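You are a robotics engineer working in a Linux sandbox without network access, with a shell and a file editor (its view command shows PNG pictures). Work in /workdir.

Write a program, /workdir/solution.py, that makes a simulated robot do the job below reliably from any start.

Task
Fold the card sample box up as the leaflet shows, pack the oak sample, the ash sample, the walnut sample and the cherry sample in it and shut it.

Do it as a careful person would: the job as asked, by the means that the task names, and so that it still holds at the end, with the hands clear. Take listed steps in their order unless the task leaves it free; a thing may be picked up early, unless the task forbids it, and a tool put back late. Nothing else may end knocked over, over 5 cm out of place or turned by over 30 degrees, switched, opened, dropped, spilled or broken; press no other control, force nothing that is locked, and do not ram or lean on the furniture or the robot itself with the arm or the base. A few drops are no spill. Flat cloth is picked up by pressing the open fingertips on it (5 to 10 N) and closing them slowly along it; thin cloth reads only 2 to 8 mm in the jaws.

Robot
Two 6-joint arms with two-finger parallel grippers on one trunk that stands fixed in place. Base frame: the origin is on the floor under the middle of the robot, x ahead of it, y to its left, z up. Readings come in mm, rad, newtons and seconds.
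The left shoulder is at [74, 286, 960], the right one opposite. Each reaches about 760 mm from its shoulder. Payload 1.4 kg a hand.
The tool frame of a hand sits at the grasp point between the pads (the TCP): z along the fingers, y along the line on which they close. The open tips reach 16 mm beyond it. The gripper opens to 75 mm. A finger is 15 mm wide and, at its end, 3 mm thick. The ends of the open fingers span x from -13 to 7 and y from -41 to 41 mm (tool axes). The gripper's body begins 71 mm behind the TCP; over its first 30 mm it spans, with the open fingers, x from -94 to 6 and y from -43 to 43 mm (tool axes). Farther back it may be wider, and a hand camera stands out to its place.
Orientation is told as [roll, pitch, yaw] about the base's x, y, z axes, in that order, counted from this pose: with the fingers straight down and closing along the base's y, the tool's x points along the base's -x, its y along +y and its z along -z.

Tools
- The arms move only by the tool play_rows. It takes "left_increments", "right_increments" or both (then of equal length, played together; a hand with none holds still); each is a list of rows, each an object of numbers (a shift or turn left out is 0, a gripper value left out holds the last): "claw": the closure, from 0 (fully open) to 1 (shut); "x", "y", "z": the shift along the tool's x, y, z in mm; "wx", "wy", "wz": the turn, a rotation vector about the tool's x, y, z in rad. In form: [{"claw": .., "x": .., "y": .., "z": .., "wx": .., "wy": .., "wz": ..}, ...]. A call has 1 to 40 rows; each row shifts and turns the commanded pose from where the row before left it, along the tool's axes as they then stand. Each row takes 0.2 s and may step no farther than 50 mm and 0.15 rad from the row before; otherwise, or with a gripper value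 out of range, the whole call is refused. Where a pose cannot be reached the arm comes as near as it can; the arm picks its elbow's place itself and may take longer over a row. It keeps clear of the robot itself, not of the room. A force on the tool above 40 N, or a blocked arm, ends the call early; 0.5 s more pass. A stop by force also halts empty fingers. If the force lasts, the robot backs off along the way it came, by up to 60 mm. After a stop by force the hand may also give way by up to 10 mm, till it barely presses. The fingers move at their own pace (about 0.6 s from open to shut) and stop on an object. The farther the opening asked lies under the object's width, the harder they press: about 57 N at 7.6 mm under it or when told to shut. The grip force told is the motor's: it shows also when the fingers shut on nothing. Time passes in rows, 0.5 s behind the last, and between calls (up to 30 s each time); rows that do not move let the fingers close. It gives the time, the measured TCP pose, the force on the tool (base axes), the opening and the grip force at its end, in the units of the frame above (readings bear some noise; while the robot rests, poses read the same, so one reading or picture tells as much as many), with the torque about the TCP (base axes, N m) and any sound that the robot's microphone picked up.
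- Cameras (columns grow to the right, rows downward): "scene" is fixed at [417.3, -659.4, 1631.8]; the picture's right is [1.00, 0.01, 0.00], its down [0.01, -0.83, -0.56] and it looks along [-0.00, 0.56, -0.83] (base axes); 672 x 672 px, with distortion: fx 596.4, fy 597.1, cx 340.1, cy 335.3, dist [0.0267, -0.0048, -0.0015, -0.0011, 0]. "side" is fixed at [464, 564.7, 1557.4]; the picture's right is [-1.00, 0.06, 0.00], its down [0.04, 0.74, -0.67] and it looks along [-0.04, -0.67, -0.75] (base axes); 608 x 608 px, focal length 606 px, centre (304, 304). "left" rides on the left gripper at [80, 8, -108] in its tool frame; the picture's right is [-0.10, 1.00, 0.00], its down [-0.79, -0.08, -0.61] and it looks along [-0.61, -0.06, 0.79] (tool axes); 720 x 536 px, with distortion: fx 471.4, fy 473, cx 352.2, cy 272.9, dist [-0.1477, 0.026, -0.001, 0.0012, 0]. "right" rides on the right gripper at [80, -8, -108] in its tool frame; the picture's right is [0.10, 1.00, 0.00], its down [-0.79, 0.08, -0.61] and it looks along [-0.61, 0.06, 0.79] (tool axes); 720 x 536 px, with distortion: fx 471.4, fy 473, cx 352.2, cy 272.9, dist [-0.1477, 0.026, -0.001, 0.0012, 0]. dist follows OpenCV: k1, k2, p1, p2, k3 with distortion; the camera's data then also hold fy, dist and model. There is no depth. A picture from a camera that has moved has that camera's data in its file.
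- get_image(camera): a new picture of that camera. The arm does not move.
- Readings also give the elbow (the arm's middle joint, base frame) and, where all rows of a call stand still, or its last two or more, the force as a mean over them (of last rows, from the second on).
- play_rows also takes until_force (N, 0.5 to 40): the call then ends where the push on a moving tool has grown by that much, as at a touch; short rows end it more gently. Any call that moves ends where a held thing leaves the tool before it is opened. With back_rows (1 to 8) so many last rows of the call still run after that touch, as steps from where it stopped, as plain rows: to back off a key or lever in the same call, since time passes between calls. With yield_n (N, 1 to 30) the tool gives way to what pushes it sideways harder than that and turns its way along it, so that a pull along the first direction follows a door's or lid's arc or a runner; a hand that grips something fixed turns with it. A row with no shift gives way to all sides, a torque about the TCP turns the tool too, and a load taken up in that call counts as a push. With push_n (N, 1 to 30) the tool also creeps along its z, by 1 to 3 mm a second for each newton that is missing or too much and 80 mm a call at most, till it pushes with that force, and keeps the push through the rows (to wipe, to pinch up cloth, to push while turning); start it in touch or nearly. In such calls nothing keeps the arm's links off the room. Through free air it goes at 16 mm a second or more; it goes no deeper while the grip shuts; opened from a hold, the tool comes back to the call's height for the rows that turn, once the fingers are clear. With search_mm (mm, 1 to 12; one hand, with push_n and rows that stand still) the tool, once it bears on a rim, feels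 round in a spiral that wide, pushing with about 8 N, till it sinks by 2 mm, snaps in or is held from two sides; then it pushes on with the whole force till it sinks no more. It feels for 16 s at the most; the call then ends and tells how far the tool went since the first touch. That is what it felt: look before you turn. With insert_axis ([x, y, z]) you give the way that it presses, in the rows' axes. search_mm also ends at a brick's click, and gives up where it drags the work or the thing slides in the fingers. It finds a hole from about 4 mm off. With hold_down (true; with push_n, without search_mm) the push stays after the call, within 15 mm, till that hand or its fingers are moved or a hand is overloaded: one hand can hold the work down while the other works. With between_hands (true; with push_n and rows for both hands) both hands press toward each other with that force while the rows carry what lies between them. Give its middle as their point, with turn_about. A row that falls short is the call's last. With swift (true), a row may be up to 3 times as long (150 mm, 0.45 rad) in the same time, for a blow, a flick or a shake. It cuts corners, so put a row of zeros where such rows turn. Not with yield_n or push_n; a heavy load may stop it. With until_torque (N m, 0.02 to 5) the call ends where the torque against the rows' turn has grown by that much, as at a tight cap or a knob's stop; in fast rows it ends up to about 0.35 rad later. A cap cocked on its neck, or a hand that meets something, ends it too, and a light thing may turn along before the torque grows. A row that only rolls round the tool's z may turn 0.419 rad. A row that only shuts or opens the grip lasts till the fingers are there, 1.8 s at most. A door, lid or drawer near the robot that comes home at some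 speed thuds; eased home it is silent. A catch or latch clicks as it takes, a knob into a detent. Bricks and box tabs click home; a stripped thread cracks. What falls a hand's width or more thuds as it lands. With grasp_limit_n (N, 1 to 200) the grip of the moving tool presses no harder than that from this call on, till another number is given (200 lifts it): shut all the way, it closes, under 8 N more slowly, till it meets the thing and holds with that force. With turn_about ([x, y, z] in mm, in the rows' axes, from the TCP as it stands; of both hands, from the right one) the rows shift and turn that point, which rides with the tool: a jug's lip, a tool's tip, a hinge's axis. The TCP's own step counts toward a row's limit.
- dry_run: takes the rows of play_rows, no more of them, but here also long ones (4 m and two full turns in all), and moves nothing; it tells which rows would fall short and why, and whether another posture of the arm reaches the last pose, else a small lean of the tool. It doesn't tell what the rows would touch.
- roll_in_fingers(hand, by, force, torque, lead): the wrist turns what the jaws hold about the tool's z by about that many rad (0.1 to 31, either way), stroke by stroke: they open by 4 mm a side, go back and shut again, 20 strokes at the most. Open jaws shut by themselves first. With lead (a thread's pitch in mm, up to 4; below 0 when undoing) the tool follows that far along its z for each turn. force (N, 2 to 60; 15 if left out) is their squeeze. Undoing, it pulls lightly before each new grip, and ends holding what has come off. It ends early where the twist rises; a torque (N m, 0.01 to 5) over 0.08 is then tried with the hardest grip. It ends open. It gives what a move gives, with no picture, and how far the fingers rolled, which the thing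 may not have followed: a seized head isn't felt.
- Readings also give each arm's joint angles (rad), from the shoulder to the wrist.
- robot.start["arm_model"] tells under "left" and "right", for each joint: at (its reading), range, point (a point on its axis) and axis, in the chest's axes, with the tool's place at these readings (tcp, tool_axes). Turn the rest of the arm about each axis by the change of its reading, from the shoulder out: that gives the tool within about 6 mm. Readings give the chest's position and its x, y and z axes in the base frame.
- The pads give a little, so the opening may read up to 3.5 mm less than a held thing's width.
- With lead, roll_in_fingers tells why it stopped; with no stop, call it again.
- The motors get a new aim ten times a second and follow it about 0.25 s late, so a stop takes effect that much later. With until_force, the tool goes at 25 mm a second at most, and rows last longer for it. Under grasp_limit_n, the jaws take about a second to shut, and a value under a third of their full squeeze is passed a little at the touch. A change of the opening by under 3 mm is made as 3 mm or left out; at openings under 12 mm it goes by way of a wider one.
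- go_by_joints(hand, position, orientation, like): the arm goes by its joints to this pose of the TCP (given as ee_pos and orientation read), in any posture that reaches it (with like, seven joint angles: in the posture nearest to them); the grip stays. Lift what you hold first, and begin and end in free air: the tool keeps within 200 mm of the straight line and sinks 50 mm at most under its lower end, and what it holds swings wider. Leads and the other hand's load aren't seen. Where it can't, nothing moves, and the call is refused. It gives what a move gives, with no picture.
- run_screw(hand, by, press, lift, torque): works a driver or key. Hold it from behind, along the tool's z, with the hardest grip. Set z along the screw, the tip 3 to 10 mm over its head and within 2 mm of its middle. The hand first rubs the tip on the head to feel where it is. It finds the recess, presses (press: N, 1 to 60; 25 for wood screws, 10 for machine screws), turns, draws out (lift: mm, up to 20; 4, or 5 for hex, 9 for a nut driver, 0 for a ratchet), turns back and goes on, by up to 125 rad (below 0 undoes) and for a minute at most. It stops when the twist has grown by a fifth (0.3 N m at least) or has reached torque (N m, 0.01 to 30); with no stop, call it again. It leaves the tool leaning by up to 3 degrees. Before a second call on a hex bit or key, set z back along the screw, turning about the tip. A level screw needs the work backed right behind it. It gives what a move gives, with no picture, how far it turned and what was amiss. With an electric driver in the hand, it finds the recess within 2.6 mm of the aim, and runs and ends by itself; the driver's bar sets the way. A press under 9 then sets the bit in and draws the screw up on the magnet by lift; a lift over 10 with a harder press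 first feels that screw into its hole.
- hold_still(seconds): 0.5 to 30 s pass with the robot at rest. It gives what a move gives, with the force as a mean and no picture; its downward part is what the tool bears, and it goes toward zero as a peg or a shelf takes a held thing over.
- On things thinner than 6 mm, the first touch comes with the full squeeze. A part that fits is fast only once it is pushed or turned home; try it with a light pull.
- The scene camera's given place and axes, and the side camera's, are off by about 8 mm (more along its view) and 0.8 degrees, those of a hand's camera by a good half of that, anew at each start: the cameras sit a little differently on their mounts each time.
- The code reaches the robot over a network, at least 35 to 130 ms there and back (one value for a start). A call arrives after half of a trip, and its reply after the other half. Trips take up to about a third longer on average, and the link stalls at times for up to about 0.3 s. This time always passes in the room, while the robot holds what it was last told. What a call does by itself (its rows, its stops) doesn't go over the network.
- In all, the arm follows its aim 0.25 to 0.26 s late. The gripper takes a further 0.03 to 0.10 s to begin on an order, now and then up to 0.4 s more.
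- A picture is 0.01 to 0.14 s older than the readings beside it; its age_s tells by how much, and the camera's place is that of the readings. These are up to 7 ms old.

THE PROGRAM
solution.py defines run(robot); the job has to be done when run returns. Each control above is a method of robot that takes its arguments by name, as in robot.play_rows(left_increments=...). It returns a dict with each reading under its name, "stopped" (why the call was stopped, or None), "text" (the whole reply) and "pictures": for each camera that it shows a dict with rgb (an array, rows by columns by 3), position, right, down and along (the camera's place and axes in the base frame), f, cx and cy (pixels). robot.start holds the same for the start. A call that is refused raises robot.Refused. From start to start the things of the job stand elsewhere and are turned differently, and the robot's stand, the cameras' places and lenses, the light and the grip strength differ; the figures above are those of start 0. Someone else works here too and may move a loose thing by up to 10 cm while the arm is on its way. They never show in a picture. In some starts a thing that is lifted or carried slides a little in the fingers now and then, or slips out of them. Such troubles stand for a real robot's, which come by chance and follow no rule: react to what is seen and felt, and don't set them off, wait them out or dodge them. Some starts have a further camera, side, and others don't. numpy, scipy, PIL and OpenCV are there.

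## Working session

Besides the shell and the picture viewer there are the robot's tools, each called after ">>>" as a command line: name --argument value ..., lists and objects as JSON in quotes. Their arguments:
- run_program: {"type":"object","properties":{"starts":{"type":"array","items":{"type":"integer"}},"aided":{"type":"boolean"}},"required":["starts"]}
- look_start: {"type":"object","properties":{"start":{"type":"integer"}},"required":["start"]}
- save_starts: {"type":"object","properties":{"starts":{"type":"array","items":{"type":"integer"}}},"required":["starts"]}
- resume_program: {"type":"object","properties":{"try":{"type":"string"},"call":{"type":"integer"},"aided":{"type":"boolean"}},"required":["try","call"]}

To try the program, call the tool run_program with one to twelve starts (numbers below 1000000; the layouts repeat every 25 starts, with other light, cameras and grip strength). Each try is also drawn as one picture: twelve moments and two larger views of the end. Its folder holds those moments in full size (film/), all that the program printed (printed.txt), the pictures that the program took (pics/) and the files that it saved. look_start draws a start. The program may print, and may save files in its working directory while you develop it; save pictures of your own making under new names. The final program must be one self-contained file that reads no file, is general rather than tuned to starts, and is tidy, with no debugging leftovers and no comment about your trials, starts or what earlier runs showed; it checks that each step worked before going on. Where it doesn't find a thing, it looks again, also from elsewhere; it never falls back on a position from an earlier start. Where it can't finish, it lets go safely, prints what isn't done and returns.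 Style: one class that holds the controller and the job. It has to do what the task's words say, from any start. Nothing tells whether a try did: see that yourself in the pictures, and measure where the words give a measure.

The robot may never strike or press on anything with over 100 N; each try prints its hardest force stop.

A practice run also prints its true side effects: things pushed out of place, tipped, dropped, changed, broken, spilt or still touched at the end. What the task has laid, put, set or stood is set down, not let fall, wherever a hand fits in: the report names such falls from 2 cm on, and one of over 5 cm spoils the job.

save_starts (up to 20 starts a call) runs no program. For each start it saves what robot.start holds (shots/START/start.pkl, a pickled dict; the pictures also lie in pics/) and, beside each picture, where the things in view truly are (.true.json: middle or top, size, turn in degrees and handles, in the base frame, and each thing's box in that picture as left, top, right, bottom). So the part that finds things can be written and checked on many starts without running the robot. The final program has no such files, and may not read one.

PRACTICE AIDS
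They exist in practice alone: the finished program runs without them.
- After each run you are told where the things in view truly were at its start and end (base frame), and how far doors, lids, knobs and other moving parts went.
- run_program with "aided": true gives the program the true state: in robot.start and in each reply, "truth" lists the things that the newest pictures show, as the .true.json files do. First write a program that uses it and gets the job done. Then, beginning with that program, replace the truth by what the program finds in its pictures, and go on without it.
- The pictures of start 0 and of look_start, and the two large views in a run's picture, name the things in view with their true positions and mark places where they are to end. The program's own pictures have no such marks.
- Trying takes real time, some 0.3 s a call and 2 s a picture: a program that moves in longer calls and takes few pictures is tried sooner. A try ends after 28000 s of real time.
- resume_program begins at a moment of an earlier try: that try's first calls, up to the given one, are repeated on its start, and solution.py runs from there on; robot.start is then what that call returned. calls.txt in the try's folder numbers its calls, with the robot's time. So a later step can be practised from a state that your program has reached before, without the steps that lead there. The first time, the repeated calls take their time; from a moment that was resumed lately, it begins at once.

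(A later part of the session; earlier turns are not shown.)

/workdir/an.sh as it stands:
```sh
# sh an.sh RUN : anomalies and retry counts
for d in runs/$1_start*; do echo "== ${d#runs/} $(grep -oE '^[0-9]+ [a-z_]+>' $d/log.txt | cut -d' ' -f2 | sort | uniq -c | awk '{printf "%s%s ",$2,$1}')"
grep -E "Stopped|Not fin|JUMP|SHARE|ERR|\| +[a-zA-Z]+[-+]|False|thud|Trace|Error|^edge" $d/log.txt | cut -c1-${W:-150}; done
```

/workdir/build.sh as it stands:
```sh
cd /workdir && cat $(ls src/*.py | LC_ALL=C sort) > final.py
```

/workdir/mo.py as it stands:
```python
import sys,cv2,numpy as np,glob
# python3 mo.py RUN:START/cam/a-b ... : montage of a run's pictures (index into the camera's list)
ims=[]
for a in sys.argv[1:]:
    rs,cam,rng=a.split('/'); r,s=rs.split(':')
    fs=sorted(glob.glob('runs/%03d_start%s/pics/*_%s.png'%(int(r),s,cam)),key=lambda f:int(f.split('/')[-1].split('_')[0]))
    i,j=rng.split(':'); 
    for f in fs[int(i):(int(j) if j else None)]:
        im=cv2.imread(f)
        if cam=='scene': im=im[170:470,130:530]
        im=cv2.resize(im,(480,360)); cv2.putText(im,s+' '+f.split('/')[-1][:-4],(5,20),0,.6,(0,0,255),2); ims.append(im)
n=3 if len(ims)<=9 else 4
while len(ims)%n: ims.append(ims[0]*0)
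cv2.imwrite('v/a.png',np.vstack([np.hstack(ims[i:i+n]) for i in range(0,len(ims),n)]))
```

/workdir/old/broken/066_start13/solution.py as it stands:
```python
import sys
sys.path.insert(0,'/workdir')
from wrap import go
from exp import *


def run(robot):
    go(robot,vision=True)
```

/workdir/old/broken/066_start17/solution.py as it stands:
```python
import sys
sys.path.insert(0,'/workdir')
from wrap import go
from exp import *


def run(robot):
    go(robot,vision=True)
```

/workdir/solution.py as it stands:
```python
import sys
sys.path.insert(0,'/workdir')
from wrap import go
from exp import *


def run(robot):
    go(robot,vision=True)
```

>>> run_program --starts '[505,528,508,516,535,522]' --aided true

```text
start 505: the program ran to its end; ended at 2153 s after 1333 calls; force stops 0; side effects: none; picture: runs/082_start505/film.png
truly, at the start (base frame, mm): card sample box middle [461.0, -126.0, 741.0], turned -27.0 degrees; oak sample middle [586.0, -474.0, 748.0], turned 112.0 degrees; card sample box inside top [462.0, -125.0, 743.0], turned -27.0 degrees; ash sample middle [533.0, -375.0, 748.0], turned 38.0 degrees; walnut sample middle [405.0, 203.0, 748.0], turned 171.0 degrees; cherry sample middle [630.0, 284.0, 748.0], turned -57.0 degrees; card sample box left back ear middle [403.0, 15.0, 741.0], turned to 0.0 degrees (shut 90.0, open 0.0); card sample box left side middle [358.0, -74.0, 741.0], turned to 0.0 degrees (shut 90.0, open 0.0); card sample box left lid wing middle [457.0, 99.0, 741.0], turned to 0.0 degrees (shut 90.0, open 0.0); card sample box left front ear middle [312.0, -166.0, 741.0], turned to -0.0 degrees (shut 90.0, open 0.0); card sample box back wall middle [507.0, -36.0, 741.0], turned to -0.0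 degrees (shut 90.0, open 0.0); card sample box lid middle [550.0, 49.0, 741.0], turned to 0.0 degrees (shut 90.0, open 0.0); card sample box inner wall middle [392.0, -265.0, 741.0], turned to 0.0 degrees (shut 90.0, open 0.0); card sample box front wall middle [416.0, -216.0, 741.0], turned to -0.0 degrees (shut 90.0, open 0.0); card sample box wall top middle [404.0, -241.0, 741.0], turned to -0.0 degrees (shut 90.0, open 0.0); card sample box lid flap middle [591.0, 130.0, 741.0], turned to 0.0 degrees (shut 90.0, open 0.0)
truly, at the end (base frame, mm): card sample box middle [393.0, -108.0, 741.0], turned 4.0 degrees; card sample box wall top middle [398.0, -181.0, 790.0], turned to 88.3 degrees (shut 90.0, open 0.0); card sample box front wall middle [398.0, -185.0, 766.0], turned to 89.4 degrees (shut 90.0, open 0.0); card sample box inner wall middle [397.0, -178.0, 766.0], turned to 90.8 degrees (shut 90.0, open 0.0); card sample box left front ear middle [335.0, -186.0, 766.0], turned to 89.6 degrees (shut 90.0, open 0.0); card sample box lid middle [392.0, -101.0, 786.0], turned to 95.1 degrees (shut 90.0, open 0.0); card sample box left side middle [301.0, -114.0, 766.0], turned to 89.7 degrees (shut 90.0, open 0.0); card sample box left lid wing middle [307.0, -109.0, 768.0], turned to 93.5 degrees (shut 90.0, open 0.0); card sample box back wall middle [387.0, -31.0, 766.0], turned to 87.6 degrees (shut 90.0, open 0.0); card sample box right side middle [484.0, -102.0, 766.0], turned to 89.7 degrees (shut 90.0, open 0.0)
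truly, parts that move: card sample box left back ear turns from 90 (shut) to 0 (open) degrees: 0 at the start, -34 to 156.8 on the way, 89.5 at the end; card sample box left side turns from 90 (shut) to 0 (open) degrees: 0 at the start, 0 to 148.5 on the way, 89.7 at the end; card sample box left lid wing turns from 90 (shut) to 0 (open) degrees: 0 at the start, 0 to 169.5 on the way, 93.5 at the end; card sample box left front ear turns from 90 (shut) to 0 (open) degrees: -0 at the start, -34.1 to 160.2 on the way, 89.6 at the end; card sample box back wall turns from 90 (shut) to 0 (open) degrees: -0 at the start, -1 to 90.5 on the way, 87.6 at the end; card sample box lid turns from 90 (shut) to 0 (open) degrees: 0 at the start, -2.6 to 95.1 on the way, 95.1 at the end; card sample box inner wall turns from 90 (shut) to 0 (open) degrees: 0 at the start, 0 to 127.2 on the way, 90.8 at the end; card sample box front wall turns from 90 (shut) to 0 (open) degrees: -0 at the start, -0.1 to 90.7 on the way, 89.4 at the end
shutting the box

start 528: the program ran to its end; ended at 2239 s after 1345 calls; force stops 0; side effects: none; picture: runs/082_start528/film.png
truly, at the start (base frame, mm): card sample box middle [393.0, -54.0, 741.0], turned 15.0 degrees; oak sample middle [589.0, -384.0, 748.0], turned 150.0 degrees; card sample box inside top [392.0, -53.0, 743.0], turned 15.0 degrees; ash sample middle [473.0, -298.0, 748.0], turned 1.0 degrees; walnut sample middle [297.0, 333.0, 748.0], turned -18.0 degrees; cherry sample middle [520.0, 434.0, 748.0], turned 94.0 degrees; card sample box left side middle [281.0, -84.0, 741.0], turned to 0.0 degrees (shut 90.0, open 0.0); card sample box lid middle [343.0, 135.0, 741.0], turned to -0.0 degrees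 (shut 90.0, open 0.0); card sample box left lid wing middle [240.0, 112.0, 741.0], turned to 0.0 degrees (shut 90.0, open 0.0); card sample box left front ear middle [307.0, -183.0, 741.0], turned to -0.0 degrees (shut 90.0, open 0.0); card sample box back wall middle [367.0, 43.0, 741.0], turned to -0.0 degrees (shut 90.0, open 0.0); card sample box lid flap middle [320.0, 223.0, 741.0], turned to 0.0 degrees (shut 90.0, open 0.0); card sample box left back ear middle [255.0, 13.0, 741.0], turned to 0.0 degrees (shut 90.0, open 0.0); card sample box front wall middle [418.0, -152.0, 741.0], turned to -0.0 degrees (shut 90.0, open 0.0); card sample box wall top middle [425.0, -178.0, 741.0], turned to -0.0 degrees (shut 90.0, open 0.0); card sample box right lid wing middle [444.0, 165.0, 741.0], turned to 0.0 degrees (shut 90.0, open 0.0)
truly, at the end (base frame, mm): card sample box middle [391.0, -98.0, 741.0], turned 7.0 degrees; card sample box wall top middle [399.0, -171.0, 790.0], turned to 88.0 degrees (shut 90.0, open 0.0); card sample box front wall middle [400.0, -175.0, 766.0], turned to 89.4 degrees (shut 90.0, open 0.0); card sample box inner wall middle [399.0, -167.0, 766.0], turned to 91.1 degrees (shut 90.0, open 0.0); card sample box lid flap middle [398.0, -163.0, 765.0], turned to 85.3 degrees (shut 90.0, open 0.0); card sample box lid middle [390.0, -91.0, 787.0], turned to 94.3 degrees (shut 90.0, open 0.0); card sample box back wall middle [382.0, -21.0, 766.0], turned to 87.5 degrees (shut 90.0, open 0.0); card sample box left lid wing middle [306.0, -103.0, 769.0], turned to 95.7 degrees (shut 90.0, open 0.0); card sample box left side middle [300.0, -109.0, 766.0], turned to 89.7 degrees (shut 90.0, open 0.0); card sample box right side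 middle [482.0, -88.0, 766.0], turned to 89.7 degrees (shut 90.0, open 0.0); sample box leaflet middle [798.0, -160.0, 873.0], turned -93.0 degrees
truly, parts that move: card sample box left side turns from 90 (shut) to 0 (open) degrees: 0 at the start, 0 to 149.2 on the way, 89.7 at the end; card sample box lid turns from 90 (shut) to 0 (open) degrees: -0 at the start, -2.6 to 94.9 on the way, 94.3 at the end; card sample box left lid wing turns from 90 (shut) to 0 (open) degrees: 0 at the start, 0 to 169.2 on the way, 95.7 at the end; card sample box left front ear turns from 90 (shut) to 0 (open) degrees: -0 at the start, -36.2 to 158.7 on the way, 89.6 at the end; card sample box back wall turns from 90 (shut) to 0 (open) degrees: -0 at the start, -0 to 90.5 on the way, 87.5 at the end; card sample box lid flap turns from 90 (shut) to 0 (open) degrees: 0 at the start, 0 to 116.2 on the way, 85.3 at the end; card sample box left back ear turns from 90 (shut) to 0 (open) degrees: 0 at the start, -36.1 to 156 on the way, 89.4 at the end; card sample box front wall turns from 90 (shut) to 0 (open) degrees: -0 at the start, -0.1 to 90.6 on the way, 89.4 at the end
shutting the box

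start 508: the program ran to its end; ended at 2334 s after 1373 calls; force stops 0; side effects: none; picture: runs/082_start508/film.png
truly, at the start (base frame, mm): card sample box middle [514.0, 74.0, 741.0], turned 151.0 degrees; oak sample middle [516.0, -287.0, 748.0], turned -34.0 degrees; card sample box inside top [513.0, 72.0, 743.0], turned 151.0 degrees; ash sample middle [433.0, -335.0, 748.0], turned -87.0 degrees; walnut sample middle [417.0, 335.0, 748.0], turned -153.0 degrees; cherry sample middle [633.0, 371.0, 748.0], turned 82.0 degrees; card sample box right lid wing middle [326.0, -51.0, 741.0], turned to 0.0 degrees (shut 90.0, open 0.0); card sample box right side middle [413.0, 129.0, 741.0], turned to 0.0 degrees (shut 90.0, open 0.0); card sample box lid flap middle [376.0, -178.0, 741.0], turned to 0.0 degrees (shut 90.0, open 0.0); card sample box lid middle [420.0, -98.0, 741.0], turned to 0.0 degrees (shut 90.0, open 0.0); card sample box right front ear middle [462.0, 219.0, 741.0], turned to -0.0 degrees (shut 90.0, open 0.0); card sample box right back ear middle [365.0, 41.0, 741.0], turned to 0.0 degrees (shut 90.0, open 0.0); card sample box back wall middle [466.0, -15.0, 741.0], turned to -0.0 degrees (shut 90.0, open 0.0); card sample box left lid wing middle [511.0, -152.0, 741.0], turned to 0.0 degrees (shut 90.0, open 0.0); card sample box front wall middle [562.0, 162.0, 741.0], turned to -0.0 degrees (shut 90.0, open 0.0); card sample box wall top middle [576.0, 186.0, 741.0], turned to -0.0 degrees (shut 90.0, open 0.0)
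truly, at the end (base frame, mm): card sample box middle [396.0, 104.0, 741.0], turned 174.0 degrees; card sample box wall top middle [403.0, 177.0, 790.0], turned to 86.1 degrees (shut 90.0, open 0.0); card sample box front wall middle [403.0, 180.0, 766.0], turned to 89.4 degrees (shut 90.0, open 0.0); card sample box inner wall middle [402.0, 173.0, 766.0], turned to 93.1 degrees (shut 90.0, open 0.0); card sample box lid middle [395.0, 97.0, 786.0], turned to 95.1 degrees (shut 90.0, open 0.0); card sample box right side middle [304.0, 112.0, 766.0], turned to 89.7 degrees (shut 90.0, open 0.0); card sample box right lid wing middle [310.0, 107.0, 768.0], turned to 96.1 degrees (shut 90.0, open 0.0); card sample box back wall middle [388.0, 26.0, 766.0], turned to 87.6 degrees (shut 90.0, open 0.0); card sample box left lid wing middle [480.0, 91.0, 768.0], turned to 96.8 degrees (shut 90.0, open 0.0); card sample box left side middle [487.0, 95.0, 766.0], turned to 89.7 degrees (shut 90.0, open 0.0)
truly, parts that move: card sample box right lid wing turns from 90 (shut) to 0 (open) degrees: 0 at the start, 0 to 172 on the way, 96.1 at the end; card sample box right side turns from 90 (shut) to 0 (open) degrees: 0 at the start, 0 to 147.3 on the way, 89.7 at the end; card sample box lid flap turns from 90 (shut) to 0 (open) degrees: 0 at the start, 0 to 113.7 on the way, 84.6 at the end; card sample box lid turns from 90 (shut) to 0 (open) degrees: 0 at the start, 0 to 95.1 on the way, 95.1 at the end; card sample box right front ear turns from 90 (shut) to 0 (open) degrees: -0 at the start, -29.1 to 161.7 on the way, 89.6 at the end; card sample box right back ear turns from 90 (shut) to 0 (open) degrees: 0 at the start, -29 to 156.3 on the way, 89.5 at the end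; card sample box back wall turns from 90 (shut) to 0 (open) degrees: -0 at the start, -1.3 to 90.5 on the way, 87.6 at the end; card sample box left lid wing turns from 90 (shut) to 0 (open) degrees: 0 at the start, 0 to 172 on the way, 96.8 at the end
shutting the box

start 516: the program ran to its end; ended at 2227 s after 1320 calls; force stops 0; side effects: none; picture: runs/082_start516/film.png
truly, at the start (base frame, mm): card sample box middle [461.0, -120.0, 741.0], turned 138.0 degrees; oak sample middle [391.0, -466.0, 748.0], turned 53.0 degrees; card sample box inside top [460.0, -121.0, 743.0], turned 138.0 degrees; ash sample middle [557.0, -433.0, 748.0], turned -152.0 degrees; walnut sample middle [355.0, 116.0, 748.0], turned 178.0 degrees; cherry sample middle [472.0, 186.0, 748.0], turned -127.0 degrees; card sample box right side middle [375.0, -42.0, 741.0], turned to 0.0 degrees (shut 90.0, open 0.0); card sample box right back ear middle [308.0, -116.0, 741.0], turned to 0.0 degrees (shut 90.0, open 0.0); card sample box right front ear middle [444.0, 34.0, 741.0], turned to -0.0 degrees (shut 90.0, open 0.0); card sample box right lid wing middle [249.0, -196.0, 741.0], turned to 0.0 degrees (shut 90.0, open 0.0); card sample box lid flap middle [267.0, -332.0, 741.0], turned to 0.0 degrees (shut 90.0, open 0.0); card sample box back wall middle [393.0, -194.0, 741.0], turned to -0.0 degrees (shut 90.0, open 0.0); card sample box left lid wing middle [405.0, -338.0, 741.0], turned to 0.0 degrees (shut 90.0, open 0.0); card sample box front wall middle [529.0, -45.0, 741.0], turned to -0.0 degrees (shut 90.0, open 0.0); card sample box wall top middle [547.0, -25.0, 741.0], turned to -0.0 degrees (shut 90.0, open 0.0); card sample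 box lid middle [329.0, -265.0, 741.0], turned to -0.0 degrees (shut 90.0, open 0.0)
truly, at the end (base frame, mm): card sample box middle [391.0, 104.0, 741.0], turned 174.0 degrees; card sample box wall top middle [398.0, 178.0, 790.0], turned to 89.8 degrees (shut 90.0, open 0.0); card sample box front wall middle [398.0, 181.0, 766.0], turned to 89.4 degrees (shut 90.0, open 0.0); card sample box inner wall middle [397.0, 174.0, 766.0], turned to 89.3 degrees (shut 90.0, open 0.0); card sample box lid middle [390.0, 97.0, 786.0], turned to 94.9 degrees (shut 90.0, open 0.0); card sample box right side middle [299.0, 113.0, 766.0], turned to 89.7 degrees (shut 90.0, open 0.0); card sample box right lid wing middle [305.0, 108.0, 768.0], turned to 94.7 degrees (shut 90.0, open 0.0); card sample box back wall middle [383.0, 27.0, 766.0], turned to 87.6 degrees (shut 90.0, open 0.0); card sample box left lid wing middle [474.0, 91.0, 768.0], turned to 97.9 degrees (shut 90.0, open 0.0); card sample box left side middle [482.0, 95.0, 766.0], turned to 89.7 degrees (shut 90.0, open 0.0)
truly, parts that move: card sample box right side turns from 90 (shut) to 0 (open) degrees: 0 at the start, 0 to 145.2 on the way, 89.7 at the end; card sample box right back ear turns from 90 (shut) to 0 (open) degrees: 0 at the start, -24.3 to 156.2 on the way, 89.4 at the end; card sample box right front ear turns from 90 (shut) to 0 (open) degrees: -0 at the start, -24.3 to 163.6 on the way, 89.6 at the end; card sample box right lid wing turns from 90 (shut) to 0 (open) degrees: 0 at the start, 0 to 169.9 on the way, 94.7 at the end; card sample box lid flap turns from 90 (shut) to 0 (open) degrees: 0 at the start, 0 to 119.2 on the way, 84.7 at the end; card sample box back wall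 turns from 90 (shut) to 0 (open) degrees: -0 at the start, -0.1 to 90.5 on the way, 87.6 at the end; card sample box left lid wing turns from 90 (shut) to 0 (open) degrees: 0 at the start, 0 to 172 on the way, 97.9 at the end; card sample box front wall turns from 90 (shut) to 0 (open) degrees: -0 at the start, -0.1 to 90.5 on the way, 89.4 at the end
shutting the box

start 535: the program ran to its end; ended at 2214 s after 1334 calls; force stops 0; side effects: none; picture: runs/082_start535/film.png
truly, at the start (base frame, mm): card sample box middle [463.0, -30.0, 741.0], turned -14.0 degrees; oak sample middle [412.0, -383.0, 748.0], turned -138.0 degrees; card sample box inside top [463.0, -28.0, 743.0], turned -14.0 degrees; ash sample middle [717.0, -310.0, 748.0], turned 111.0 degrees; walnut sample middle [605.0, 448.0, 748.0], turned -19.0 degrees; cherry sample middle [465.0, 336.0, 748.0], turned -115.0 degrees; card sample box left back ear middle [375.0, 96.0, 741.0], turned to 0.0 degrees (shut 90.0, open 0.0); card sample box left lid wing middle [409.0, 189.0, 741.0], turned to 0.0 degrees (shut 90.0, open 0.0); card sample box left side middle [351.0, -1.0, 741.0], turned to 0.0 degrees (shut 90.0, open 0.0); card sample box left front ear middle [326.0, -101.0, 741.0], turned to -0.0 degrees (shut 90.0, open 0.0); card sample box back wall middle [487.0, 68.0, 741.0], turned to -0.0 degrees (shut 90.0, open 0.0); card sample box lid middle [511.0, 161.0, 741.0], turned to 0.0 degrees (shut 90.0, open 0.0); card sample box wall top middle [431.0, -154.0, 741.0], turned to -0.0 degrees (shut 90.0, open 0.0); card sample box inner wall middle [425.0, -180.0, 741.0], turned to 0.0 degrees (shut 90.0, open 0.0); card sample box front wall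 middle [438.0, -127.0, 741.0], turned to -0.0 degrees (shut 90.0, open 0.0); card sample box lid flap middle [533.0, 249.0, 741.0], turned to 0.0 degrees (shut 90.0, open 0.0)
truly, at the end (base frame, mm): card sample box middle [396.0, -105.0, 741.0], turned 6.0 degrees; card sample box wall top middle [404.0, -178.0, 790.0], turned to 87.4 degrees (shut 90.0, open 0.0); card sample box front wall middle [404.0, -182.0, 766.0], turned to 89.4 degrees (shut 90.0, open 0.0); card sample box inner wall middle [404.0, -175.0, 766.0], turned to 91.7 degrees (shut 90.0, open 0.0); card sample box lid middle [395.0, -98.0, 787.0], turned to 94.7 degrees (shut 90.0, open 0.0); card sample box left side middle [305.0, -115.0, 766.0], turned to 89.7 degrees (shut 90.0, open 0.0); card sample box left lid wing middle [311.0, -110.0, 768.0], turned to 96.4 degrees (shut 90.0, open 0.0); card sample box back wall middle [388.0, -28.0, 766.0], turned to 87.5 degrees (shut 90.0, open 0.0); card sample box left back ear middle [324.0, -39.0, 766.0], turned to 89.4 degrees (shut 90.0, open 0.0); card sample box right side middle [487.0, -96.0, 766.0], turned to 89.7 degrees (shut 90.0, open 0.0)
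truly, parts that move: card sample box left back ear turns from 90 (shut) to 0 (open) degrees: 0 at the start, -31.7 to 155.4 on the way, 89.4 at the end; card sample box left lid wing turns from 90 (shut) to 0 (open) degrees: 0 at the start, 0 to 171.9 on the way, 96.4 at the end; card sample box left side turns from 90 (shut) to 0 (open) degrees: 0 at the start, 0 to 148 on the way, 89.7 at the end; card sample box left front ear turns from 90 (shut) to 0 (open) degrees: -0 at the start, -31.7 to 160.1 on the way, 89.6 at the end; card sample box back wall turns from 90 (shut) to 0 (open) degrees: -0 at the start, -0.1 to 90.5 on the way, 87.5 at the end; card sample box lid turns from 90 (shut) to 0 (open) degrees: 0 at the start, -2.7 to 95.1 on the way, 94.7 at the end; card sample box wall top turns from 90 (shut) to 0 (open) degrees: -0 at the start, -0.5 to 88.3 on the way, 87.4 at the end; card sample box inner wall turns from 90 (shut) to 0 (open) degrees: 0 at the start, 0 to 128.5 on the way, 91.7 at the end
shutting the box

start 522: the program ran to its end; ended at 2173 s after 1285 calls; force stops 0; side effects: none; picture: runs/082_start522/film.png
truly, at the start (base frame, mm): card sample box middle [378.0, 69.0, 741.0], turned 11.0 degrees; oak sample middle [288.0, -363.0, 748.0], turned -58.0 degrees; card sample box inside top [378.0, 70.0, 743.0], turned 11.0 degrees; ash sample middle [508.0, -248.0, 748.0], turned -108.0 degrees; walnut sample middle [304.0, 491.0, 748.0], turned -126.0 degrees; cherry sample middle [536.0, 406.0, 748.0], turned -101.0 degrees; card sample box lid flap middle [321.0, 350.0, 741.0], turned to 0.0 degrees (shut 90.0, open 0.0); card sample box lid middle [339.0, 261.0, 741.0], turned to 0.0 degrees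 (shut 90.0, open 0.0); card sample box right lid wing middle [442.0, 285.0, 741.0], turned to 0.0 degrees (shut 90.0, open 0.0); card sample box left lid wing middle [235.0, 243.0, 741.0], turned to 0.0 degrees (shut 90.0, open 0.0); card sample box inner wall middle [409.0, -83.0, 741.0], turned to 0.0 degrees (shut 90.0, open 0.0)
truly, at the end (base frame, mm): card sample box middle [393.0, -101.0, 741.0], turned 4.0 degrees; card sample box wall top middle [398.0, -174.0, 790.0], turned to 87.2 degrees (shut 90.0, open 0.0); card sample box front wall middle [398.0, -178.0, 766.0], turned to 89.4 degrees (shut 90.0, open 0.0); card sample box inner wall middle [398.0, -171.0, 766.0], turned to 91.9 degrees (shut 90.0, open 0.0); card sample box lid flap middle [398.0, -166.0, 764.0], turned to 84.8 degrees (shut 90.0, open 0.0); card sample box lid middle [392.0, -94.0, 786.0], turned to 94.9 degrees (shut 90.0, open 0.0); card sample box left side middle [302.0, -108.0, 766.0], turned to 89.7 degrees (shut 90.0, open 0.0); card sample box back wall middle [387.0, -24.0, 766.0], turned to 87.5 degrees (shut 90.0, open 0.0); card sample box left lid wing middle [307.0, -102.0, 768.0], turned to 93.6 degrees (shut 90.0, open 0.0); card sample box right lid wing middle [477.0, -90.0, 768.0], turned to 95.9 degrees (shut 90.0, open 0.0); card sample box right side middle [484.0, -94.0, 766.0], turned to 89.7 degrees (shut 90.0, open 0.0); sample box leaflet middle [704.0, 104.0, 873.0], turned -75.0 degrees
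truly, parts that move: card sample box lid flap turns from 90 (shut) to 0 (open) degrees: 0 at the start, 0 to 113.3 on the way, 84.8 at the end; card sample box lid turns from 90 (shut) to 0 (open) degrees: 0 at the start, -0.1 to 95.1 on the way, 94.9 at the end; card sample box right lid wing turns from 90 (shut) to 0 (open) degrees: 0 at the start, 0 to 171.9 on the way, 95.9 at the end; card sample box left lid wing turns from 90 (shut) to 0 (open) degrees: 0 at the start, 0 to 167.1 on the way, 93.6 at the end; card sample box inner wall turns from 90 (shut) to 0 (open) degrees: 0 at the start, 0 to 129.5 on the way, 91.9 at the end; card sample box back wall turns from 90 (shut) to 0 (open) degrees: -0 at the start, -0 to 90.5 on the way, 87.5 at the end; card sample box left back ear turns from 90 (shut) to 0 (open) degrees: 0 at the start, -37.8 to 157.7 on the way, 89.4 at the end; card sample box right back ear turns from 90 (shut) to 0 (open) degrees: 0 at the start, -17.5 to 155.1 on the way, 89.4 at the end
shutting the box
```

```bash
cd /workdir; W=110 sh an.sh 082 | grep -E "==|Stopped|Not fin|Trace|Error|JUMP|thud|False" | cut -c1-220; for k in full empty; do echo "$k (checked slot):"; grep -h "^  L" runs/082_start*/log.txt | grep -oE "\*$k[0-9.]+" | sed "s/.$k//" | sort -n | tr '\n' ' '; echo; echo "$k (all):"; grep -h "^  L" runs/082_start*/log.txt | grep -oE "$k[0-9.]+" | sed "s/$k//" | sort -n | uniq -c | awk '{printf "%s x%s, ",$2,$1}' | cut -c1-300; echo; done; for d in runs/082_start*; do tail -2 $d/log.txt | head -1; done
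```

```text
== 082_start505 break_back>2 fold_ear>5 fold_flap>1 fold_side>2 fold_wing>2 lay_lid>1 lock_front>1 pinch>8 raise_back>2 raise_front>1 right_side>2 shut>1 slide>3 transfer>5 
== 082_start508 break_back>2 fold_ear>4 fold_flap>1 fold_side>2 fold_wing>3 lay_lid>1 lock_front>1 pinch>8 raise_back>2 raise_front>1 right_side>2 shut>1 slide>3 transfer>5 
== 082_start516 break_back>2 fold_ear>4 fold_flap>1 fold_side>2 fold_wing>2 lay_lid>1 lock_front>1 pinch>9 raise_back>2 raise_front>1 right_side>2 shut>1 slide>3 transfer>4 
== 082_start522 break_back>2 fold_ear>5 fold_flap>1 fold_side>2 fold_wing>2 lay_lid>1 lock_front>1 pinch>9 raise_back>2 raise_front>1 right_side>2 shut>1 slide>2 transfer>4 
== 082_start528 break_back>2 fold_ear>4 fold_flap>1 fold_side>2 fold_wing>3 lay_lid>1 lock_front>1 pinch>8 raise_back>2 raise_front>1 right_side>2 shut>1 slide>2 transfer>6 
Stopped while packing the ash sample: the ash sample is not in the jaws
== 082_start535 break_back>2 fold_ear>4 fold_flap>1 fold_side>2 fold_wing>3 lay_lid>1 lock_front>1 pinch>9 raise_back>2 raise_front>1 right_side>2 shut>1 slide>3 transfer>5 
full (checked slot):
0.81 0.86 0.88 0.89 0.89 0.90 0.90 0.91 0.91 0.93 0.94 0.94 0.97 0.98 0.98 1.00 1.02 1.05 1.07 1.12 1.34 2.89 3.22 3.24 
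full (all):
0.70 x1, 0.81 x1, 0.83 x1, 0.84 x2, 0.86 x3, 0.87 x1, 0.88 x6, 0.89 x4, 0.90 x7, 0.91 x5, 0.92 x2, 0.93 x2, 0.94 x2, 0.96 x1, 0.97 x1, 0.98 x2, 1.00 x1, 1.02 x2, 1.03 x1, 1.04 x1, 1.05 x2, 1.07 x2, 1.12 x1, 1.13 x1, 1.14 x1, 1.15 x1, 1.22 x1, 1.34 x1, 1.37 x1, 2.74 x1, 2.89 x1, 3.11 x1, 3.22 x1, 3.2

empty (checked slot):
0.00 0.00 0.00 0.00 0.00 
empty (all):
0.00 x53, 0.01 x1, 

The box is folded, packed and shut.
The box is folded, packed and shut.
The box is folded, packed and shut.
The box is folded, packed and shut.
The box is folded, packed and shut.
The box is folded, packed and shut.
```

```bash
cd /workdir && sh build.sh && cmp final.py runs/082_start505/final_used.py && cp final.py solution.py && cp final.py final_083.py && cp -r src src_083
awk 'length>120' solution.py; grep -n -i -E "truth|pickle|imwrite|start [0-9]|TODO|debug|trial" solution.py; python3 -m pyflakes solution.py 2>&1 | head; grep -c "^class " solution.py; python3 mo.py 82:505/right/-2: 82:528/right/-2: 82:508/left/-2: 82:516/left/-2: 82:535/right/-2: 82:522/right/-2:
```

```text
python3.13: No module named pyflakes
1
```

View /workdir/v/a.png

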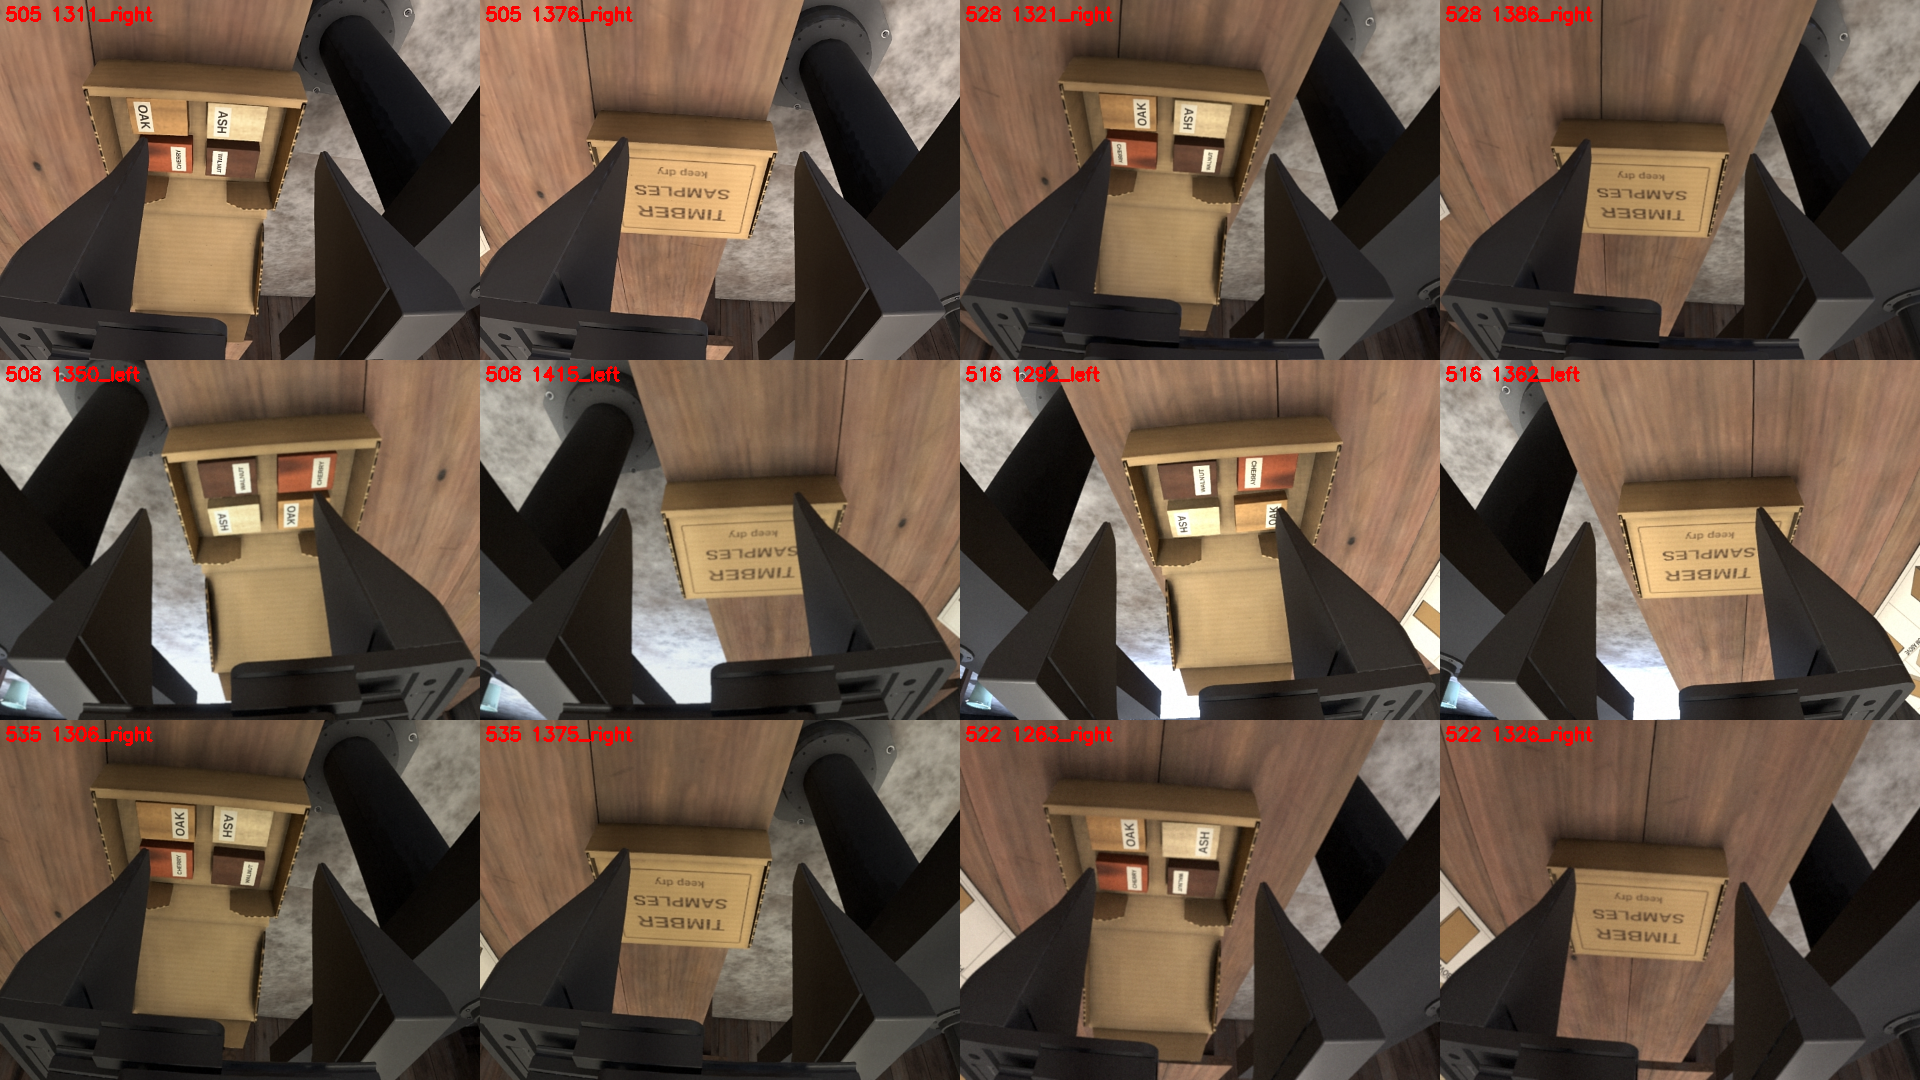

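```bash
cd /workdir && cmp solution.py final_083.py && echo same && wc -l solution.py && python3 -m py_compile solution.py && echo ok && grep -n "truth\|open(\|import " solution.py | head -20
```

```text
same
1730 solution.py
ok
9:import re
10:from collections import namedtuple
11:from contextlib import suppress
12:from itertools import product
13:from types import SimpleNamespace
15:import cv2
16:import numpy as np
17:from scipy.ndimage import gaussian_filter1d, map_coordinates, uniform_filter1d
18:from scipy.optimize import least_squares, lsq_linear
19:from scipy.spatial import ConvexHull
20:from scipy.spatial.transform import Rotation
```

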